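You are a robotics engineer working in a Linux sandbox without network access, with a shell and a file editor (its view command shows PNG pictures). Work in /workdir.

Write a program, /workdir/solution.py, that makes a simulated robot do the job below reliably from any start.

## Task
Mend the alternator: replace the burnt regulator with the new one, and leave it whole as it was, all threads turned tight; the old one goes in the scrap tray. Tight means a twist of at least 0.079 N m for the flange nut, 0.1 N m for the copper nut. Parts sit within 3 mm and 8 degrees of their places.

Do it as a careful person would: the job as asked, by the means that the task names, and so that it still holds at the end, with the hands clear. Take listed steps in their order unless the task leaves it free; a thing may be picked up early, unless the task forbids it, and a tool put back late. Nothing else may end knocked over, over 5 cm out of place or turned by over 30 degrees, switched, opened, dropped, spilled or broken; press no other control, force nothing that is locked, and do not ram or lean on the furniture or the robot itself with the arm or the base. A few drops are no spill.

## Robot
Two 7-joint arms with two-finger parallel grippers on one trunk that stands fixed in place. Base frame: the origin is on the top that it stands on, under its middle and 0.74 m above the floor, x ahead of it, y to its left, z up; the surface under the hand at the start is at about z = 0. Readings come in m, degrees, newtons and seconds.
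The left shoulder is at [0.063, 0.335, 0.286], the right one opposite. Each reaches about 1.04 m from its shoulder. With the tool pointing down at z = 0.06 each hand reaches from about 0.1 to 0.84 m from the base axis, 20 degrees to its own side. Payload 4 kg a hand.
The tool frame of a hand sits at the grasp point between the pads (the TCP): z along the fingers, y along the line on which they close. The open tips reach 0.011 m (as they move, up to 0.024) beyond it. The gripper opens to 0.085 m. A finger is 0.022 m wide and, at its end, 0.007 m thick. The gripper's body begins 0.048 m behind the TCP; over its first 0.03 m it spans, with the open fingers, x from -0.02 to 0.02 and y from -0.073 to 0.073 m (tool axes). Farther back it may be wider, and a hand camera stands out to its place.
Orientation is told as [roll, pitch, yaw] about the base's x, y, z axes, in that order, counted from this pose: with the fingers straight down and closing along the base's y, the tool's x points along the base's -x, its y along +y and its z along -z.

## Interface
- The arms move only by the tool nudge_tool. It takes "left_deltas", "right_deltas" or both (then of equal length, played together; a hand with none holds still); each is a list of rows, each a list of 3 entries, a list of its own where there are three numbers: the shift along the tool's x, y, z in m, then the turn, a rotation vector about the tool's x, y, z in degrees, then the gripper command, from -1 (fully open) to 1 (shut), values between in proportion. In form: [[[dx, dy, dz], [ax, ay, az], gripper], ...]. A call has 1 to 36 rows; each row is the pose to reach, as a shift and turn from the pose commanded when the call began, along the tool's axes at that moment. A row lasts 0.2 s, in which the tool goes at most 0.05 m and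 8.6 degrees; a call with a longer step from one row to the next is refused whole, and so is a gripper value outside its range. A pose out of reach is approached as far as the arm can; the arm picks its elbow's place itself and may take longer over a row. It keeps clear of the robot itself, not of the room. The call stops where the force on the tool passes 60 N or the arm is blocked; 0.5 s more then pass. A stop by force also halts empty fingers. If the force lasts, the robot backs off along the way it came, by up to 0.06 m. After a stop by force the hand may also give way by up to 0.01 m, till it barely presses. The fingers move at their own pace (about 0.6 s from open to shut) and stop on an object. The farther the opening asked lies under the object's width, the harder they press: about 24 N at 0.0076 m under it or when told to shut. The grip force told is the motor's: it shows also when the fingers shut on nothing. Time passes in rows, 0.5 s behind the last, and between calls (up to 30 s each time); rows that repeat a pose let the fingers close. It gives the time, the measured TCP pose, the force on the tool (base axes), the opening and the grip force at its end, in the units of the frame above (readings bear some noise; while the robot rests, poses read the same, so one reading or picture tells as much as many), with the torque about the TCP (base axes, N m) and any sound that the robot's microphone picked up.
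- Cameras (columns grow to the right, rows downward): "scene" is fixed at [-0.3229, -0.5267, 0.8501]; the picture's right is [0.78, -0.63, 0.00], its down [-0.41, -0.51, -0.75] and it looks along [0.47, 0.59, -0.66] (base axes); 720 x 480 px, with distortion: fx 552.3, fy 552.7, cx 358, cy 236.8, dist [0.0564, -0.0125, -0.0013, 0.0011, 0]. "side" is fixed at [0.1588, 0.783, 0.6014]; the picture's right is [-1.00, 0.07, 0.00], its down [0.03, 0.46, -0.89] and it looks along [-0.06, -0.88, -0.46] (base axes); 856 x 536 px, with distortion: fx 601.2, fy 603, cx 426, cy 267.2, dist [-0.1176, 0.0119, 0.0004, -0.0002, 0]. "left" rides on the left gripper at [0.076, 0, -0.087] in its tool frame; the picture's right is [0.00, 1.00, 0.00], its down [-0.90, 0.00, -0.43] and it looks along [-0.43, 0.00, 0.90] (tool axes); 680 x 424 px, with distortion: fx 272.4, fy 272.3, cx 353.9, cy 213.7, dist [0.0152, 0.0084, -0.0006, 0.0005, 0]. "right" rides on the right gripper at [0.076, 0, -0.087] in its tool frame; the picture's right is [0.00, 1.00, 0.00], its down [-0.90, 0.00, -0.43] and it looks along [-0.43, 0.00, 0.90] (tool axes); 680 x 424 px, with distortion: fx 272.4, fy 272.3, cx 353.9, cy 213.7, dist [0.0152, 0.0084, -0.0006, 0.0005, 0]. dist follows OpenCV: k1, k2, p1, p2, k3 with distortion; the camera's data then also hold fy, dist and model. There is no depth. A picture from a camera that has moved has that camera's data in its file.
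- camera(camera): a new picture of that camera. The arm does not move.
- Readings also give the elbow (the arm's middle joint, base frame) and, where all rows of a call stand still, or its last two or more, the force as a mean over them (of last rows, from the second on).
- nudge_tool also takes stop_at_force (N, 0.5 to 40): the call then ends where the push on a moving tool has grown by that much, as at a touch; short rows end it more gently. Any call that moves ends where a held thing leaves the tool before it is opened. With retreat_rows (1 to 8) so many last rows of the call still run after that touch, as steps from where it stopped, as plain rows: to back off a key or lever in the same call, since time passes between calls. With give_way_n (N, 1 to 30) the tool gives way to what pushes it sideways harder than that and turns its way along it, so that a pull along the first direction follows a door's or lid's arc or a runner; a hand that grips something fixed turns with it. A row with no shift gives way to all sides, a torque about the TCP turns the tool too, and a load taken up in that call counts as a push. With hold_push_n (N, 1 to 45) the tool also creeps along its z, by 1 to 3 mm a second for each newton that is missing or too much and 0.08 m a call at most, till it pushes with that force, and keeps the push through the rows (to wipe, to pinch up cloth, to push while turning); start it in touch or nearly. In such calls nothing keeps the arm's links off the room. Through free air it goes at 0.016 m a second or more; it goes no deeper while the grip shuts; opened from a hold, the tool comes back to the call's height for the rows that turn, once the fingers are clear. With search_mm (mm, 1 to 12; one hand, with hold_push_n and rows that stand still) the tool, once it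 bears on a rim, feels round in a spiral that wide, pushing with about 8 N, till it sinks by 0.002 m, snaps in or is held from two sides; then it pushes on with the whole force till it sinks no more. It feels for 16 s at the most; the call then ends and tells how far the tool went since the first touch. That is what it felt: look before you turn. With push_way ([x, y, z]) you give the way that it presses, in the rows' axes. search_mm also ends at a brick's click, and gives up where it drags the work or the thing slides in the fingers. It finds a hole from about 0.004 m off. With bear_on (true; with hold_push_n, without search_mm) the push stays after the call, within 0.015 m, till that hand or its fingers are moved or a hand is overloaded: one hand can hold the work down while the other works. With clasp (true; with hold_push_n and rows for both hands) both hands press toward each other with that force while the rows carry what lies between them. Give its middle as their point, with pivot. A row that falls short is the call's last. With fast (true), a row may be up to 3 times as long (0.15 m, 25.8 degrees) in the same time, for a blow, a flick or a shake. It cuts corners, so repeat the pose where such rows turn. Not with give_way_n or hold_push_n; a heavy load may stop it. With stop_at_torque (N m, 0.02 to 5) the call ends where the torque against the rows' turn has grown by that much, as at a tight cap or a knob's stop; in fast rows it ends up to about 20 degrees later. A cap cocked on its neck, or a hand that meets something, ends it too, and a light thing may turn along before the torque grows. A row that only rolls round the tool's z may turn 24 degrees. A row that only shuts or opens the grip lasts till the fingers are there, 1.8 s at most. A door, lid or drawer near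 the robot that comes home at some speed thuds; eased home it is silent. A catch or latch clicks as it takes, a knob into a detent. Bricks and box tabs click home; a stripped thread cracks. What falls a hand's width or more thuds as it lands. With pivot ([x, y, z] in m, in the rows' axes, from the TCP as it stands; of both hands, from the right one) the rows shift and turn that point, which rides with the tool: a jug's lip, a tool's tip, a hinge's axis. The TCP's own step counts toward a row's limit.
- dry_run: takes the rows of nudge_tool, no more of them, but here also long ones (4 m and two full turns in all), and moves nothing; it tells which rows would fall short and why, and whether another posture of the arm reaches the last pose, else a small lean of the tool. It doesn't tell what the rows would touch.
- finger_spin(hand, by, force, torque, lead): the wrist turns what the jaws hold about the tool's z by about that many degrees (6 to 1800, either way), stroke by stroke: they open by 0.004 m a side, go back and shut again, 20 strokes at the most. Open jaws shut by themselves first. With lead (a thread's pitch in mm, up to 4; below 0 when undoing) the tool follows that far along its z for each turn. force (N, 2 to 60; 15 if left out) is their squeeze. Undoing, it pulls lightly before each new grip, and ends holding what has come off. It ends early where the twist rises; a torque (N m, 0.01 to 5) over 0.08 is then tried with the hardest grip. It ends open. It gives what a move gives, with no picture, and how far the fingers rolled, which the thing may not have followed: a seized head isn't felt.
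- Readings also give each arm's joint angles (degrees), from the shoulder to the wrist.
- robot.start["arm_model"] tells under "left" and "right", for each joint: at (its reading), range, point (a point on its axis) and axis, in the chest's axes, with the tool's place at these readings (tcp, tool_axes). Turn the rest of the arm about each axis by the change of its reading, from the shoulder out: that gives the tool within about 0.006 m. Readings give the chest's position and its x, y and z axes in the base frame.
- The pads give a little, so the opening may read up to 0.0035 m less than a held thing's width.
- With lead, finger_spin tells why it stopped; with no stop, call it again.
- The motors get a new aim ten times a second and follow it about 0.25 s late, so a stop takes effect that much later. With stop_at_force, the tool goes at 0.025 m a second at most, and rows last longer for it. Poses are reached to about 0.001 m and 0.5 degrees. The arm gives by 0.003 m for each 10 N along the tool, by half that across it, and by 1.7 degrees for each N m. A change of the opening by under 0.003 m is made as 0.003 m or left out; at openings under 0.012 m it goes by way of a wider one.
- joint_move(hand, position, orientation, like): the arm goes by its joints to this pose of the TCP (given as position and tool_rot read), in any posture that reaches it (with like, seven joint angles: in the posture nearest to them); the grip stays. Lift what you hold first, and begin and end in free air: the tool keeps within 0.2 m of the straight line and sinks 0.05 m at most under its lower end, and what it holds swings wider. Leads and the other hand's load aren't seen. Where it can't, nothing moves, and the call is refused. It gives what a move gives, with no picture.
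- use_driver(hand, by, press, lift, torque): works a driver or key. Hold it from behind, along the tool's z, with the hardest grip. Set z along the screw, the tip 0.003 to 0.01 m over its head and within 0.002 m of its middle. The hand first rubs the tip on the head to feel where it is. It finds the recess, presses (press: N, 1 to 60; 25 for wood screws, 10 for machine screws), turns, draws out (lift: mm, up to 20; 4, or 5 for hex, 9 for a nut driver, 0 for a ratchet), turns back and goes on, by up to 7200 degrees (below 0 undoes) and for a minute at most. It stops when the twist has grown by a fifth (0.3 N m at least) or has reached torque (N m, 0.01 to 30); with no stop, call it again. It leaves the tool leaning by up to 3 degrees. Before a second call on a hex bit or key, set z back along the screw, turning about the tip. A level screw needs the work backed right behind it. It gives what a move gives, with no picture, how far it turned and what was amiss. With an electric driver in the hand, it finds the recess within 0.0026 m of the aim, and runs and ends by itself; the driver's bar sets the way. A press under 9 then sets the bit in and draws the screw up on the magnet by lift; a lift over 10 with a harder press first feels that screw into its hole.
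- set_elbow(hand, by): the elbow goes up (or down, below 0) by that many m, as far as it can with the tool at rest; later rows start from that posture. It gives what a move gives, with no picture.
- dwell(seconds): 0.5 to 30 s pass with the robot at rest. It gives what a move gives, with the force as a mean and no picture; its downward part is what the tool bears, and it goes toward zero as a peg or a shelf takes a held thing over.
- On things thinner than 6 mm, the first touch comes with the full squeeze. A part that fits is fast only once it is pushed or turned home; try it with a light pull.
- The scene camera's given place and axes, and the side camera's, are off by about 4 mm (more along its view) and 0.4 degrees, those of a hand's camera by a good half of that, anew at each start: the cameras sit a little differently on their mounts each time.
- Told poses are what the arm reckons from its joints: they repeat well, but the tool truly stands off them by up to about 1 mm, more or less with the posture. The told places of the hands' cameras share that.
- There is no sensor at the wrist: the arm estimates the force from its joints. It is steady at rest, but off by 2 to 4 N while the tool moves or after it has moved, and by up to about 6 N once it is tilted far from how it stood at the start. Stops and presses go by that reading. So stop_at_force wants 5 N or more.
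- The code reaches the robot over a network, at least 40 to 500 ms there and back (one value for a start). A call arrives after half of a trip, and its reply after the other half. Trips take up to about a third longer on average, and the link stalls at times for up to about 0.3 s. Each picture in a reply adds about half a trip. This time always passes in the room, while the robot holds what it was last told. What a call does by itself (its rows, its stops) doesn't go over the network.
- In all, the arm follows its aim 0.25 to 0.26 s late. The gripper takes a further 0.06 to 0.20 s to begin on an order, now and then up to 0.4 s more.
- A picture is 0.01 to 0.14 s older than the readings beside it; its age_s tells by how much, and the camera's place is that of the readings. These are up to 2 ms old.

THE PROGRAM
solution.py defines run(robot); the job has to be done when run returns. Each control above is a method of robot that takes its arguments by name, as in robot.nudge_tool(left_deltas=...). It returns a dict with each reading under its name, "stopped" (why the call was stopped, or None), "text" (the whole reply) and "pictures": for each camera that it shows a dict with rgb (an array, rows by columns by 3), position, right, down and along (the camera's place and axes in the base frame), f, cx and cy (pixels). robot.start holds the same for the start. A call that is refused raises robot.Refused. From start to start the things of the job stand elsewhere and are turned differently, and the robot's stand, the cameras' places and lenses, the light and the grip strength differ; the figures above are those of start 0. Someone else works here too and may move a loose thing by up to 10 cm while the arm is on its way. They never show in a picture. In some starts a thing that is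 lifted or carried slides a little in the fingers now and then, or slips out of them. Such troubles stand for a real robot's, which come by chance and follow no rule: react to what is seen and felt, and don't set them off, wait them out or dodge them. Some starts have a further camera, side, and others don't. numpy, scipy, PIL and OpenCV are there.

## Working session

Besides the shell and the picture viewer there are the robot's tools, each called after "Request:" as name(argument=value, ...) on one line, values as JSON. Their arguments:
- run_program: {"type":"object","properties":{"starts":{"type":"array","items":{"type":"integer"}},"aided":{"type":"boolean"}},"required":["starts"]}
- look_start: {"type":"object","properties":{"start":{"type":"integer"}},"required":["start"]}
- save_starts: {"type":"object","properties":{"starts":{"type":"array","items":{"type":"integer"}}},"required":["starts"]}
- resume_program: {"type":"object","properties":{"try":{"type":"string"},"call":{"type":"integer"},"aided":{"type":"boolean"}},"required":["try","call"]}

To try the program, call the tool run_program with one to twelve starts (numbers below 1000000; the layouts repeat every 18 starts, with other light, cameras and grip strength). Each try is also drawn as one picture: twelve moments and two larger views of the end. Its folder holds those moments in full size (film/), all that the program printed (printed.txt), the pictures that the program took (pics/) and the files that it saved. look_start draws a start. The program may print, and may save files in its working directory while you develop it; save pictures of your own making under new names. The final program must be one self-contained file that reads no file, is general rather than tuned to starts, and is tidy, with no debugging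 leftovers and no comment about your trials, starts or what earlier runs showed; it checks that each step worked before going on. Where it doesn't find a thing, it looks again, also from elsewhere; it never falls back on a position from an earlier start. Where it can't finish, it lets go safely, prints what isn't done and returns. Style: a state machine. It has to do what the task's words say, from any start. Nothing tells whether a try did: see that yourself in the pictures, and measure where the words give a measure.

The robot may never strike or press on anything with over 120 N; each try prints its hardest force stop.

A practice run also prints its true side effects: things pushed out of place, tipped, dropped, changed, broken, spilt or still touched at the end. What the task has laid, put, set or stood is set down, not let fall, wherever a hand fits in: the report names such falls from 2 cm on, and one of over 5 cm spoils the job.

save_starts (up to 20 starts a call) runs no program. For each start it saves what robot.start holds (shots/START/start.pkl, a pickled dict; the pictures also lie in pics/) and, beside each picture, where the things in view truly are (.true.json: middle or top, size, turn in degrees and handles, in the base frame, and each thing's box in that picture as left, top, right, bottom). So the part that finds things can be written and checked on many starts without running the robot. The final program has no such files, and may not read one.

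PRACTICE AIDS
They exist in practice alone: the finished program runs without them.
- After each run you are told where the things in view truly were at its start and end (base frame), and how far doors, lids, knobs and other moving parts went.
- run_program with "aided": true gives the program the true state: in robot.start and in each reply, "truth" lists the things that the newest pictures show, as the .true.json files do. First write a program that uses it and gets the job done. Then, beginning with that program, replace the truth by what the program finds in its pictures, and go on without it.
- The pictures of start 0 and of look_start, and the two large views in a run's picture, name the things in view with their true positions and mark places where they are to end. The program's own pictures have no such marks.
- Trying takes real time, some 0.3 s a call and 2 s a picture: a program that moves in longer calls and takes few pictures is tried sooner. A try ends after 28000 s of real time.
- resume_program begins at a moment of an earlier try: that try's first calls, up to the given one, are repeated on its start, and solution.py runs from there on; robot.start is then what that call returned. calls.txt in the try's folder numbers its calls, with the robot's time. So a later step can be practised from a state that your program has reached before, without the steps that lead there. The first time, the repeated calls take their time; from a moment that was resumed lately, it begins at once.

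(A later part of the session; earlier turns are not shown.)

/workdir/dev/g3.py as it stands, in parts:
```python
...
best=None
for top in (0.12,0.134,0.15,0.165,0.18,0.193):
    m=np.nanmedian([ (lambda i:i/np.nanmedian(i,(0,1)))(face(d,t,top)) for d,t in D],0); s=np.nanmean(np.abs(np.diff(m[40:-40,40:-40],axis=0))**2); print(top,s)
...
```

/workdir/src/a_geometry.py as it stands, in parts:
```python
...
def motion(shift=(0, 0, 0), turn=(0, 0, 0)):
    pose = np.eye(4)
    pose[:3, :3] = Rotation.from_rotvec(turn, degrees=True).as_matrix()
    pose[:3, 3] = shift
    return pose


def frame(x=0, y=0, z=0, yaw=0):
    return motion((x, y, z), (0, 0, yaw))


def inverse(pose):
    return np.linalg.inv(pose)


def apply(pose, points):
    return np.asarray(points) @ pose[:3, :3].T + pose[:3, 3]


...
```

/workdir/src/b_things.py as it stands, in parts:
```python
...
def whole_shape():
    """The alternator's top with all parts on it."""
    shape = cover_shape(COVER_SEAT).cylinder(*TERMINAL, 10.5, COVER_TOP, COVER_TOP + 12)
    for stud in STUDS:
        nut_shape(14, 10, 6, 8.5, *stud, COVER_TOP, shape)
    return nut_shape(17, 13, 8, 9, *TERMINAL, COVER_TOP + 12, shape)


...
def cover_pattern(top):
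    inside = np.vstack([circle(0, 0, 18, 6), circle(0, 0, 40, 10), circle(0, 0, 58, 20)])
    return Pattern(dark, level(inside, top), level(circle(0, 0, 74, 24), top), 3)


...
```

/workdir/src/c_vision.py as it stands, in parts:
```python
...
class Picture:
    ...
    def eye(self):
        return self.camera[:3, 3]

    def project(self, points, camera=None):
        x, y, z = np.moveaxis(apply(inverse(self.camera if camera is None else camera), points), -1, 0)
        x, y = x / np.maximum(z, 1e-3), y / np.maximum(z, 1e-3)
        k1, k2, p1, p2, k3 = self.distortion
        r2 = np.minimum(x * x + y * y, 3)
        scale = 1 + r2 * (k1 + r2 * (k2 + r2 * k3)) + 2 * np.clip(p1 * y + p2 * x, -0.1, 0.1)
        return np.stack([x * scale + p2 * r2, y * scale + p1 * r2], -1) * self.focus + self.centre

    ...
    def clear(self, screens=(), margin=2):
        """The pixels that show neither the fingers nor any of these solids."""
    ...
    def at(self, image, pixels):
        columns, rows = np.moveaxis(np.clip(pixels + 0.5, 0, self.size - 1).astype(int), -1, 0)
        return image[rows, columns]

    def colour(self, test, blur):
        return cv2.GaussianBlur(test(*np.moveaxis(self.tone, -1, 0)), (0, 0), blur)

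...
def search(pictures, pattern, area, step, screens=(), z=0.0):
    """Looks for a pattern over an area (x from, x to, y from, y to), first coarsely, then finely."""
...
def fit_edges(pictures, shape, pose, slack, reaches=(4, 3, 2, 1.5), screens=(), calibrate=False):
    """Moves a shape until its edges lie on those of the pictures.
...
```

View /workdir/tmp/a.png

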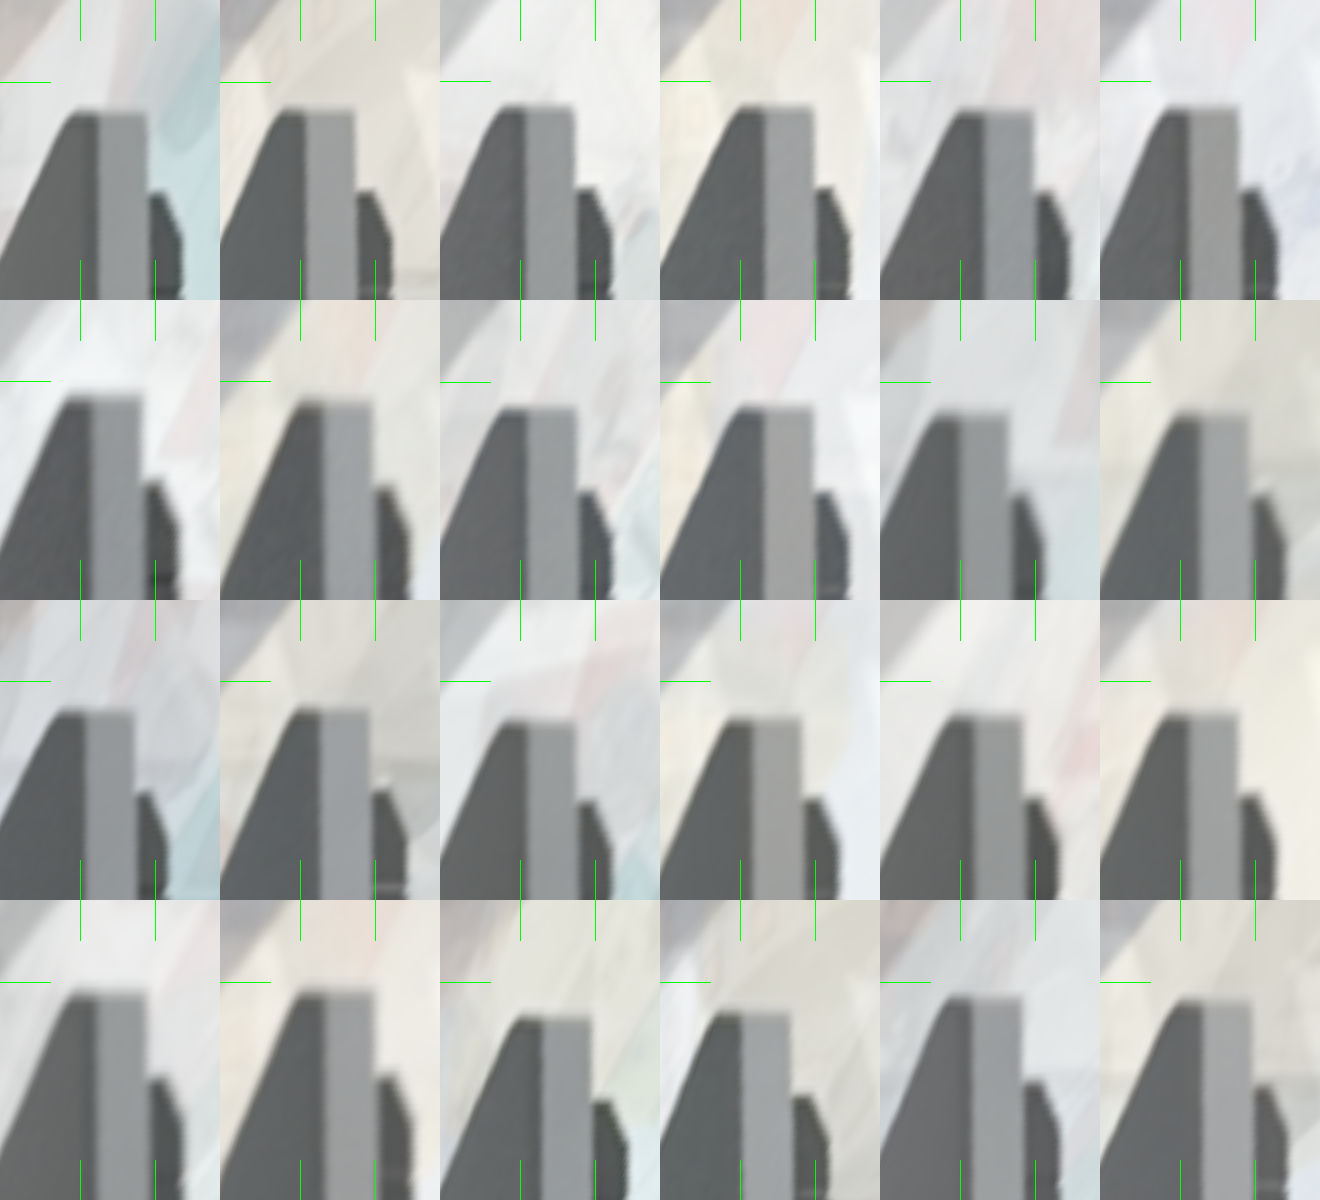

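```bash
cd /workdir && sed -i 's/for top in (0.12,0.134,0.15,0.165,0.18,0.193)/for top in (0.1855,)/' dev/g3.py && python3 dev/g3.py && python3 - <<'EOF'
import cv2
im=cv2.imread('/workdir/tmp/a.png')[:450,:690]; cv2.imwrite('/workdir/tmp/c.png',im)
EOF
cat >> src/c_vision.py <<'EOF'


def cover_yaw(pictures, pose, spot, test):
    """The cover's pose, turned to where its mark at this spot shows best."""
    turns = [pose @ frame(yaw=yaw) for yaw in range(360)]
    points = np.array([apply(turn, spot) for turn in turns])
    score = sum(picture.at(picture.colour(test, 3) * picture.clear(), picture.project(points))
                for picture in pictures)
    return turns[int(np.argmax(score))]


def calibrate(close, far, guess):
    """Finds the alternator and the camera's true place on the hand from views all round it."""
    arm, (x, y) = close[0].arm, guess[:2, 3]
    arm.mount_error = np.eye(4)
    middles = [search([picture], cover_pattern(COVER_TOP), (x - 24, x + 24, y - 24, y + 24), 3)[0][:2, 3]
               for picture in close]
    terms = np.vstack([np.c_[np.eye(2), -picture.hand[:2, :2]] for picture in close])
    x, y, *shift = np.linalg.lstsq(terms, np.ravel(middles), rcond=None)[0]
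    arm.mount_error = motion((inverse(close[0].told) @ close[0].hand)[:3, :2] @ shift)
    pose = cover_yaw(close, frame(x, y), (*TERMINAL, COVER_TOP + 9), red)
    return fit_edges(close + far, whole_shape(), pose, (3, 3, 0, 0, 0, 5),
                     (7, 5, 4, 3, 2, 1.5, 1.5), calibrate=True)
EOF
```

```text
0.1855 0.0014492933
red y,z 143 165 size [71. 31.] 1203.111111111111
red y,z 5 162 size [51. 24.] 561.7777777777778
red y,z -130 106 size [13. 18.] 139.11111111111111
red y,z 4 90 size [52. 23.] 527.1111111111111
red y,z 141 89 size [49. 23.] 449.77777777777777
red y,z -132 39 size [92. 53.] 2968.0
red y,z 3 25 size [69. 28.] 1031.5555555555557
```

View /workdir/tmp/c.png

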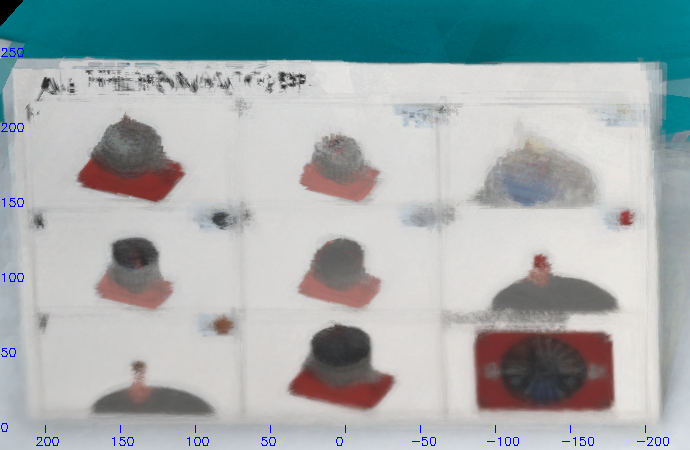

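```bash
cd /workdir; ls; ls src dev runs; cat src/a_geometry.py
```

```text
dev
pics
runs
shots
solution.py
src
start0
tmp
dev:
ba1.py
e1.py
e10.py
e11.py
e2.py
e3.py
e4.py
e5.py
e6.py
e7.py
e8.py
e9.py
edge0.py
g1.py
g2.py
g3.py
h.py
lay.py
lib0.py
lib1.py
m1.py
mk.sh
mont.py
t1.py
t2.py
vis0.py

runs:
002_start0
003_start0
004_start0
005_start0
006_start0
007_start0
008_start0
008_start1
008_start14
008_start16
008_start2
008_start7
009_start0
010_start0
011_start0
012_start0
013_start18
013_start19
013_start20
013_start21
013_start22
013_start23
013_start24
013_start25
013_start26
013_start33
013_start34
013_start35

src:
a_geometry.py
b_things.py
c_vision.py
"""Mend the alternator: take it apart, swap the regulator and build it up again.

Lengths are millimetres and angles degrees; poses are 4 x 4 matrices in the base frame.
A hand's frame has its origin at the TCP, z up along the fingers and x toward its camera.
A part's frame has its origin in the part's underside.
"""
import enum
import itertools
import math
from dataclasses import dataclass
from functools import cached_property

import cv2
import numpy as np
from scipy.optimize import least_squares
from scipy.spatial import ConvexHull
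from scipy.spatial.transform import Rotation


class Trouble(Exception):
    """A step has not worked."""


class Dropped(Trouble):
    """The fingers have lost what they held."""


# ---------------------------------------------------------------------------- geometry

def wrap(angle):
    return (angle + 180) % 360 - 180


def motion(shift=(0, 0, 0), turn=(0, 0, 0)):
    pose = np.eye(4)
    pose[:3, :3] = Rotation.from_rotvec(turn, degrees=True).as_matrix()
    pose[:3, 3] = shift
    return pose


def frame(x=0, y=0, z=0, yaw=0):
    return motion((x, y, z), (0, 0, yaw))


def inverse(pose):
    return np.linalg.inv(pose)


def apply(pose, points):
    return np.asarray(points) @ pose[:3, :3].T + pose[:3, 3]


def turn_of(pose):
    return Rotation.from_matrix(pose[:3, :3]).as_rotvec(degrees=True)


def yaw_of(pose):
    return math.degrees(math.atan2(pose[1, 0] - pose[0, 1], pose[0, 0] + pose[1, 1]))


def lean_of(pose):
    return turn_of(pose @ frame(yaw=-yaw_of(pose)))


def raised(pose, by):
    return frame(z=by) @ pose


def at_height(pose, z):
    return raised(pose, z - pose[2, 3])


def apart(one, other):
    """The level distance between two poses."""
    return math.dist(one[:2, 3], other[:2, 3])


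def circle(x, y, radius, count, start=0, end=360):
    angles = np.radians(np.linspace(start, end, count, endpoint=end - start < 360))
    return np.c_[x + radius * np.cos(angles), y + radius * np.sin(angles)]


def level(outline, z):
    return np.c_[outline, np.full(len(outline), float(z))]


def lattice(*axes):
    return np.stack(np.meshgrid(*axes, indexing="ij"), -1).reshape(-1, len(axes))


def between(start, end, spacing):
    count = max(1, int(np.linalg.norm(np.subtract(end, start)) / spacing))
    return np.linspace(start, end, 2 * count + 1)[1::2]


class Solid:
    """A convex body, spanned by its corners."""

    def __init__(self, corners):
        self.corners = np.asarray(corners, float)
        self.hull = ConvexHull(self.corners)
        planes = np.unique(self.hull.equations.round(4) + 0.0, axis=0).astype(np.float32)
        self.normals, self.offsets = planes[:, :3], planes[:, 3]

    def moved(self, pose):
        return Solid(apply(pose, self.corners))

    def gap(self, points):
        """How far the points at least lie outside."""
        return (points @ self.normals.T + self.offsets).max(-1)

    def blocks(self, eye, points, swell=0.0):
        """Whether the body, swollen by so much, stands between the eye and each point."""
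        height = (self.normals @ eye + self.offsets - swell).astype(np.float32)
        climb = (points - eye).astype(np.float32) @ self.normals.T
        crossing = -height / np.where(climb == 0, 1e-9, climb)
        enter = np.where(climb < 0, crossing, 0).max(-1)
        leave = np.where(climb >= 0, crossing, 1).min(-1)
        return np.maximum(enter, 0) < np.minimum(leave, 1)

    def skin(self, spacing):
        pairs = {tuple(sorted(pair)) for face in self.hull.simplices
                 for pair in itertools.combinations(face, 2)}
        lines = [between(self.corners[a], self.corners[b], spacing) for a, b in pairs]
        return np.vstack([self.corners, *lines])


def box(xs, ys, zs):
    return Solid(lattice(xs, ys, zs))


def column(outline, bottom, top):
    return Solid(np.vstack([level(outline, bottom), level(outline, top)]))


class Shape:
    """How a thing looks: the solids that hide things, and the edges that show."""

    def __init__(self, spacing=1.5):
        self.spacing = spacing
        self.solids, self.barrels, self.points, self.tangents = [], [], [], []

    def line(self, *corners):
        for start, end in zip(corners, corners[1:]):
            points, way = between(start, end, self.spacing), np.subtract(end, start)
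            self.points.extend(points)
            self.tangents.extend([way / np.linalg.norm(way)] * len(points))
        return self

    def ring(self, x, y, radius, z):
        count = max(16, int(2 * math.pi * radius / self.spacing))
        self.points.extend(level(circle(x, y, radius, count), z))
        self.tangents.extend(level(circle(0, 0, 1, count, 90, 450), 0))
        return self

    def cylinder(self, x, y, radius, bottom, top):
        self.solids.append(column(circle(x, y, radius, 20), bottom, top))
        self.barrels.append((x, y, radius, bottom, top))
        return self.ring(x, y, radius, bottom).ring(x, y, radius, top)

    def block(self, xs, ys, zs):
        self.solids.append(box(xs, ys, zs))
        outline = lattice(xs, ys)[[0, 1, 3, 2, 0]]
        for corner in outline[:4]:
            self.line((*corner, zs[0]), (*corner, zs[1]))
        return self.line(*level(outline, zs[0])).line(*level(outline, zs[1]))

    def edges(self, eye):
        """Points on the edges that are seen from the eye, and the edges' ways there."""
        sides = Shape(self.spacing)
        for x, y, radius, bottom, top in self.barrels:
            toward = math.degrees(math.atan2(eye[1] - y, eye[0] - x))
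            aside = math.degrees(math.acos(min(1, radius / math.dist(eye[:2], (x, y)))))
            for spot in circle(x, y, radius, 2, toward - aside, toward + aside):
                sides.line((*spot, bottom), (*spot, top))
        points = np.array(self.points + sides.points)
        shown = np.ones(len(points), bool)
        for solid in self.solids:
            shown &= ~solid.blocks(eye, points + (0, 0, 0.3), swell=-0.1)
        return points[shown], np.array(self.tangents + sides.tangents)[shown]
```

```bash
cd /workdir; cat src/b_things.py
```

```text
# ---------------------------------------------------------------------------- the things

STUDS = ((-26.4, 39.9), (-26.4, -39.9))
TERMINAL = (34.6, 30.0)
COVER_SEAT, COVER_TOP, HUB_TOP = 129.0, 161.0, 134.0
COVER_SLOTS = (10, -10, -30, -50, -70, -90, -150, -170, 170, 150, 95, 75)
COVER_LABEL = (21.2, 46.2, 32.0)
TRAY_FLOOR, TRAY_RIM = 4.0, 30.0
LEAFLET_FRONT, LEAFLET_HEIGHT, LEAFLET_SLOPE = -96.5, 265.0, 0.7


def cover_shape(z=0.0):
    shape = Shape(2.5).cylinder(0, 0, 64.3, z, z + 32).cylinder(0, 0, 13.6, z + 32, z + 48)
    for yaw, side in itertools.product(COVER_SLOTS, (-1, 1)):
        shape.line(*apply(frame(yaw=yaw), [(25, 1.9 * side, z + 32), (53, 3.2 * side, z + 32)]))
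    return shape


def nut_shape(flange, flats, bore, height, x=0.0, y=0.0, z=0.0, shape=None):
    shape = (shape or Shape(1.0)).ring(x, y, flange / 2, z + 1)
    shape.solids.append(column(circle(x, y, flats / 2, 12), z, z + height))
    return shape.ring(x, y, flats / 2 - 0.1, z + height).ring(x, y, bore / 2, z + height)


def whole_shape():
    """The alternator's top with all parts on it."""
    shape = cover_shape(COVER_SEAT).cylinder(*TERMINAL, 10.5, COVER_TOP, COVER_TOP + 12)
    for stud in STUDS:
        nut_shape(14, 10, 6, 8.5, *stud, COVER_TOP, shape)
    return nut_shape(17, 13, 8, 9, *TERMINAL, COVER_TOP + 12, shape)


def regulator_shape():
    shape = (Shape().block((-17.6, 8.8), (-21.6, 21.6), (0, 16.3))
             .block((-29.4, -16), (-10.5, 10.5), (2, 13))
             .block((7, 16.5), (-7, 7), (2, 18))
             .block((-5.2, 5.2), (-40, 40), (0, 9)))
    for y in (-40, 40):
        shape.cylinder(0, y, 6.4, 0, 24).ring(0, y, 3.5, 24)
    for y in np.arange(-3, 4) * 5.8:
        shape.block((-15.6, 6.5), (y - 0.7, y + 0.7), (16.3, 21.6))
    return shape


def guard_shape():
    outline = np.vstack([circle(0, 0, 12.4, 16, -112, 112), [(-17.5, 6.2), (-17.5, -6.2)]])
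    wall = circle(0, 0, 12.4, 14, -95, 95)
    shape = Shape().line(*level([*outline, outline[0]], 23)).line(*level(wall, 0))
    shape.solids += [column(outline, 21, 23), column(wall, 0, 23)]
    return shape


def tray_shape():
    corners = lattice((-60, 60), (-80, 80))[[0, 1, 3, 2, 0]]
    return Shape(6).line(*level(corners, TRAY_RIM))


def on_leaflet(spots):
    y, z = np.array(spots, float).T
    return np.c_[LEAFLET_FRONT + LEAFLET_SLOPE * z, y, z]


ALTERNATOR_SOLIDS = (box((-76, 76), (-101, 101), (0, 12)), box((-18, 18), (-94, 94), (0, 50)),
                     column(circle(0, 0, 67, 16), 0, 178),
                     column(circle(*TERMINAL, 11, 8), 0, 188))
TRAY_WALLS = tuple([box((56 * side, 61 * side), (-81, 81), (0, TRAY_RIM)) for side in (-1, 1)]
                   + [box((-61, 61), (76 * side, 81 * side), (0, TRAY_RIM)) for side in (-1, 1)])
TRAY_SOLID = box((-61, 61), (-81, 81), (0, TRAY_RIM))
LEAFLET_SOLID = Solid([(x, y, z) for y in (-211, 211) for x, z in (
    (LEAFLET_FRONT, 0), (LEAFLET_FRONT + LEAFLET_SLOPE * LEAFLET_HEIGHT, LEAFLET_HEIGHT),
    (97, LEAFLET_HEIGHT), (97, 0))])
POST_SOLIDS = (column(circle(0, 0, 50, 12), 0, 75), box((-112, 74), (-28, 28), (65, 105)),
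               column(circle(-73, 0, 37, 8), 70, 125),
               Solid(np.vstack([level(circle(4, 0, 25, 8), 100),
                                level(circle(-186, 0, 25, 8), 800)])))


def finger_reach(opening):
    """How far the fingertips stand beyond the TCP."""
    return 24 - 57 + math.sqrt(57 ** 2 - (opening / 2 - 5) ** 2)


def finger_solids(opening):
    tip, solids = -finger_reach(opening), [box((-20, 20), (-22, 22), (48, 90))]
    for side in (-1, 1):
        inner = opening / 2 * side
        solids += [box((-11, 11), (inner, inner + 7.5 * side), (tip, tip + 38)),
                   box((-11, 11), (inner + 5 * side, inner + 15 * side), (tip + 17, tip + 45)),
                   Solid(np.vstack([
                       lattice((-19, 19), (inner + 4 * side, inner + 30 * side), (tip + 38,)),
                       lattice((-19, 19), (10 * side, 73 * side), (74, 88))]))]
    return solids


WRIST_SOLIDS = (column(circle(0, 0, 43, 10), 88, 330), box((57, 103), (-22, 22), (77, 120)),
                box((30, 93), (-48, 48), (136, 168)), box((-58, -35), (-21, 21), (84, 126)))


# ---------------------------------------------------------------------------- colours

def ramp(values, low, high):
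    return np.clip((values - low) / (high - low), 0, 1)


def dark(r, g, b):
    return 1 - ramp(np.maximum(np.maximum(r, g), b), 0.4, 0.55)


def red(r, g, b):
    return ramp((r - np.maximum(g, b)) / (r + 0.1), 0.12, 0.3) * ramp((b - g) / (r + 0.1), -0.2, -0.1)


def yellow(r, g, b):
    return ramp((g - b) / (r + 0.1), 0.2, 0.35)


def blue(r, g, b):
    return ramp((b - np.maximum(r, g)) / (b + 0.1), 0.08, 0.2)


@dataclass
class Pattern:
    """Spots of a thing that have a colour, and spots about it that have not."""
    colour: object
    inside: np.ndarray
    outside: np.ndarray
    blur: float
    yaws: tuple = (0,)


def cover_pattern(top):
    inside = np.vstack([circle(0, 0, 18, 6), circle(0, 0, 40, 10), circle(0, 0, 58, 20)])
    return Pattern(dark, level(inside, top), level(circle(0, 0, 74, 24), top), 3)


LEAFLET_PATTERN = Pattern(
    red, on_leaflet([(163, 180), (140, 170), (112, 175), (18, 173), (-12, 169), (18, 97), (-12, 93),
                     (152, 96), (124, 91), (24, 32), (2, 23), (-22, 28), (-94, 64), (-94, 22),
                     (-172, 64), (-172, 22)]),
    on_leaflet([(190, 185), (70, 178), (-55, 175), (70, 100), (-55, 100), (190, 100), (70, 28),
                (-62, 35), (-133, 42), (-200, 42), (140, 148), (2, 146), (-133, 90), (140, 65)]),
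    3, tuple(range(-60, 61, 4)))
TRAY_PATTERN = Pattern(
    yellow, level(lattice((-48, -24, 0, 24, 48), (-68, -34, 0, 34, 68)), 20),
    level(np.vstack([lattice((-70, 70), range(-70, 71, 28)), lattice(range(-50, 51, 25), (-90, 90))]), 20),
    3, tuple(range(-90, 90, 6)))
REGULATOR_PATTERN = Pattern(
    blue, np.vstack([level(lattice((-15, -4, 7), (-19, -9, 0, 9, 19)), 14),
                     level(lattice((-26, -21), (-7, 0, 7)), 12), [(12, 0, 16)],
                     level(lattice((-2, 2), (-31, -26, 26, 31)), 8)]),
    level([(-35, 0), (22, 0), *lattice((-25, 15), (-17, 17)), *lattice((-14, 12), (-30, 30)),
           (0, -50), (0, 50)], 8),
    1, tuple(range(-180, 180, 10)))
```

```bash
cd /workdir; cat src/c_vision.py
```

```text
# ---------------------------------------------------------------------------- vision

class Picture:
    """A picture from a hand's camera, with its colours taken relative to the table's white."""

    def __init__(self, data, arm):
        self.arm, self.hand, self.opening = arm, arm.pose.copy(), arm.opening
        axes = np.array([data["right"], data["down"], data["along"]], float).T
        self.told = motion(1000 * np.array(data["position"], float),
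                           Rotation.from_matrix(axes).as_rotvec(degrees=True))
        self.focus = np.array([data["f"], data.get("fy", data["f"])])
        self.centre = np.array([data["cx"], data["cy"]])
        self.distortion = np.array(data.get("dist", np.zeros(5)), float)
        rgb = np.asarray(data["rgb"], np.float32)[..., :3]
        some = rgb[::4, ::4].reshape(-1, 3)
        grey = some[some.min(1) >= 0.7 * some.max(1)]
        white = np.median(grey[grey.sum(1) >= np.percentile(grey.sum(1), 65)], axis=0)
        self.tone = cv2.GaussianBlur(rgb / white, (0, 0), 0.6)
        self.size = np.array(rgb.shape[1::-1])

    @property
    def camera(self):
        return self.told @ self.arm.mount_error

    @property
    def eye(self):
        return self.camera[:3, 3]

    def project(self, points, camera=None):
        x, y, z = np.moveaxis(apply(inverse(self.camera if camera is None else camera), points), -1, 0)
        x, y = x / np.maximum(z, 1e-3), y / np.maximum(z, 1e-3)
        k1, k2, p1, p2, k3 = self.distortion
        r2 = np.minimum(x * x + y * y, 3)
        scale = 1 + r2 * (k1 + r2 * (k2 + r2 * k3)) + 2 * np.clip(p1 * y + p2 * x, -0.1, 0.1)
        return np.stack([x * scale + p2 * r2, y * scale + p1 * r2], -1) * self.focus + self.centre

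    def sight_lines(self, pixels):
        flat = ((pixels - self.centre) / self.focus).reshape(-1, 1, 2)
        flat = cv2.undistortPoints(flat, np.eye(3), self.distortion).reshape(-1, 2)
        return level(flat, 1) @ self.camera[:3, :3].T

    def clear(self, screens=(), margin=2):
        """The pixels that show neither the fingers nor any of these solids."""
        covered = np.zeros(self.size[::-1], np.uint8)
        if screens:
            columns, rows = (np.arange(1, size, 3) for size in self.size)
            ends = self.eye + 3000 * self.sight_lines(lattice(rows, columns)[:, ::-1])
            hit = np.any([solid.blocks(self.eye, ends, swell=2) for solid in screens], axis=0)
            covered = cv2.resize(hit.reshape(len(rows), -1).astype(np.uint8), tuple(self.size),
                                 interpolation=cv2.INTER_NEAREST)
        for solid in finger_solids(self.opening):
            corners = self.project(apply(self.hand, solid.corners)).round().astype(np.int32)
            cv2.fillConvexPoly(covered, cv2.convexHull(corners), 1)
        covered[[0, -1]] = covered[:, [0, -1]] = 1
        return cv2.dilate(covered, np.ones((2 * margin + 1,) * 2, np.uint8)) == 0

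    def at(self, image, pixels):
        columns, rows = np.moveaxis(np.clip(pixels + 0.5, 0, self.size - 1).astype(int), -1, 0)
        return image[rows, columns]

    def colour(self, test, blur):
        return cv2.GaussianBlur(test(*np.moveaxis(self.tone, -1, 0)), (0, 0), blur)

    def nearest_edges(self, pixels, normals, reach):
        """How far along each normal the nearest strong edge lies, and how distinct it is."""
        steps = np.arange(-reach - 1, reach + 1.01, 0.25)
        across = pixels[:, None] + steps[:, None] * normals[:, None]
        along = normals[:, None, ::-1] * (1, -1)
        profile = sum(cv2.remap(self.tone, (across + side * along).astype(np.float32), None,
                                cv2.INTER_CUBIC) for side in (-1, 0, 1)) / 3
        slope = np.linalg.norm(profile[:, 4:] - profile[:, :-4], axis=2)
        slope /= np.sqrt(profile.mean((1, 2)) + 0.02)[:, None]
        before, here, after, steps = slope[:, :-2], slope[:, 1:-1], slope[:, 2:], steps[3:-3]
        peaks = (here >= before) & (here > after)
        best = np.arange(len(pixels)), (peaks * here * np.exp(-(steps / reach) ** 2)).argmax(1)
        bend = np.minimum(before[best] - 2 * here[best] + after[best], -1e-6)
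        shift = np.clip(0.5 * (before[best] - after[best]) / bend, -1, 1)
        return steps[best[1]] + 0.25 * shift, peaks[best] * ramp(here[best], 0.02, 0.1)


def find_pattern(pictures, pattern, xs, ys, screens=(), z=0.0, yaws=None):
    """The pose among those given at which the pattern agrees best, and how well (0 to 1)."""
    spots, places = np.vstack([pattern.inside, pattern.outside]), level(lattice(xs, ys), z)
    layers = []
    for picture in pictures:
        clear = picture.clear(screens, margin=4)
        layers.append((picture, np.dstack([picture.colour(pattern.colour, pattern.blur) * clear, clear])))
    best = (-1, None)
    for yaw in pattern.yaws if yaws is None else yaws:
        points = places[:, None] + apply(frame(yaw=yaw), spots)
        sums = sum(picture.at(layer, picture.project(points)) for picture, layer in layers)
        share = sums[..., 0] / np.maximum(sums[..., 1], 1)
        score = share[:, :len(pattern.inside)].mean(1) - share[:, len(pattern.inside):].mean(1)
        if score.max() > best[0]:
            best = (score.max(), frame(*places[score.argmax()], yaw))
    return best[1], best[0]


def search(pictures, pattern, area, step, screens=(), z=0.0):
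    """Looks for a pattern over an area (x from, x to, y from, y to), first coarsely, then finely."""
    pose, _ = find_pattern(pictures, pattern, np.arange(*area[:2], step), np.arange(*area[2:], step),
                           screens, z)
    near = np.linspace(-1.5, 1.5, 13)
    yaws = yaw_of(pose) + near * (pattern.yaws[1] - pattern.yaws[0]) if len(pattern.yaws) > 1 else None
    return find_pattern(pictures, pattern, pose[0, 3] + step * near, pose[1, 3] + step * near,
                        screens, z, yaws)


def shown_edges(picture, shape, pose, clear):
    """The shape's edge points that the picture shows, their pixels and the normals there."""
    points, tangents = shape.edges(apply(inverse(pose), picture.eye))
    pixels = picture.project(apply(pose, points))
    way = picture.project(apply(pose, points + tangents)) - pixels
    length = np.linalg.norm(way, axis=1)
    shown = picture.at(clear, pixels) & (length > 0.2)
    return points[shown], pixels[shown], way[shown, ::-1] * (1, -1) / length[shown, None]


def fit_edges(pictures, shape, pose, slack, reaches=(4, 3, 2, 1.5), screens=(), calibrate=False):
    """Moves a shape until its edges lie on those of the pictures.

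    slack tells how uncertain the pose is along and about each of its own axes. With calibrate,
    the camera's place on the hand is mended too. Gives the pose and the share of edges found.
    """
    arm, guess = pictures[0].arm, pose
    slack = np.r_[slack, (3, 3, 3, 0.4, 0.4, 0.4) if calibrate else np.zeros(6)]
    free, values, share = slack > 0, np.zeros(12), 0.0
    first_error = arm.mount_error
    clears = [picture.clear(screens) for picture in pictures]

    def unpack(scaled):
        values[free] = scaled * slack[free]
        return guess @ motion(values[:3], values[3:6]), first_error @ motion(values[6:9], values[9:])

    def misses(scaled, marks):
        trial, error = unpack(scaled)
        return np.concatenate([
            ((picture.project(apply(trial, points), picture.told @ error) - pixels) * normals).sum(1)
            for picture, points, pixels, normals in marks])

    def costs(scaled, marks, weights, scale):
        miss = misses(scaled, marks) / scale
        tamed = scale * np.sign(miss) * np.sqrt(np.log1p(miss * miss))
        return np.r_[weights * tamed, 0.1 * math.sqrt(len(miss) / len(marks)) * scaled]

    scaled = np.zeros(free.sum())
    for reach in reaches:
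        marks, weights = [], []
        for picture, clear in zip(pictures, clears):
            points, pixels, normals = shown_edges(picture, shape, pose, clear)
            if len(points) >= 12:
                offsets, distinct = picture.nearest_edges(pixels, normals, reach)
                marks.append((picture, points, pixels + offsets[:, None] * normals, normals))
                weights.extend(distinct)
        if not marks:
            return pose, 0.0
        weights = np.array(weights)
        scaled = least_squares(costs, scaled, args=(marks, weights, max(0.35, reach / 4)), max_nfev=8).x
        share = np.mean((weights > 0.25) & (np.abs(misses(scaled, marks)) < 0.9))
        pose, arm.mount_error = unpack(scaled)
    return pose, float(share)


def bare_table(pictures, cells, screens):
    """Which cells of the table are seen with nothing on them."""
    seen, marked = np.zeros(len(cells), bool), np.zeros(len(cells), bool)
    for picture in pictures:
        tone = cv2.GaussianBlur(picture.tone, (0, 0), 1.0)
        bright = tone.mean(2)
        slope = np.hypot(*np.gradient(bright)) / (bright + 0.1)
        plain = (slope < 0.035) & (bright > 0.3) & (np.ptp(tone, axis=2) < 0.4 * bright)
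        pixels = picture.project(cells)
        shown = picture.at(picture.clear(screens, margin=6), pixels)
        seen |= shown
        marked |= shown & ~picture.at(cv2.erode(plain.astype(np.uint8), np.ones((3, 3))) > 0, pixels)
    return seen & ~marked


def cover_yaw(pictures, pose, spot, test):
    """The cover's pose, turned to where its mark at this spot shows best."""
    turns = [pose @ frame(yaw=yaw) for yaw in range(360)]
    points = np.array([apply(turn, spot) for turn in turns])
    score = sum(picture.at(picture.colour(test, 3) * picture.clear(), picture.project(points))
                for picture in pictures)
    return turns[int(np.argmax(score))]


def calibrate(close, far, guess):
    """Finds the alternator and the camera's true place on the hand from views all round it."""
    arm, (x, y) = close[0].arm, guess[:2, 3]
    arm.mount_error = np.eye(4)
    middles = [search([picture], cover_pattern(COVER_TOP), (x - 24, x + 24, y - 24, y + 24), 3)[0][:2, 3]
               for picture in close]
    terms = np.vstack([np.c_[np.eye(2), -picture.hand[:2, :2]] for picture in close])
    x, y, *shift = np.linalg.lstsq(terms, np.ravel(middles), rcond=None)[0]
    arm.mount_error = motion((inverse(close[0].told) @ close[0].hand)[:3, :2] @ shift)
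    pose = cover_yaw(close, frame(x, y), (*TERMINAL, COVER_TOP + 9), red)
    return fit_edges(close + far, whole_shape(), pose, (3, 3, 0, 0, 0, 5),
                     (7, 5, 4, 3, 2, 1.5, 1.5), calibrate=True)
```

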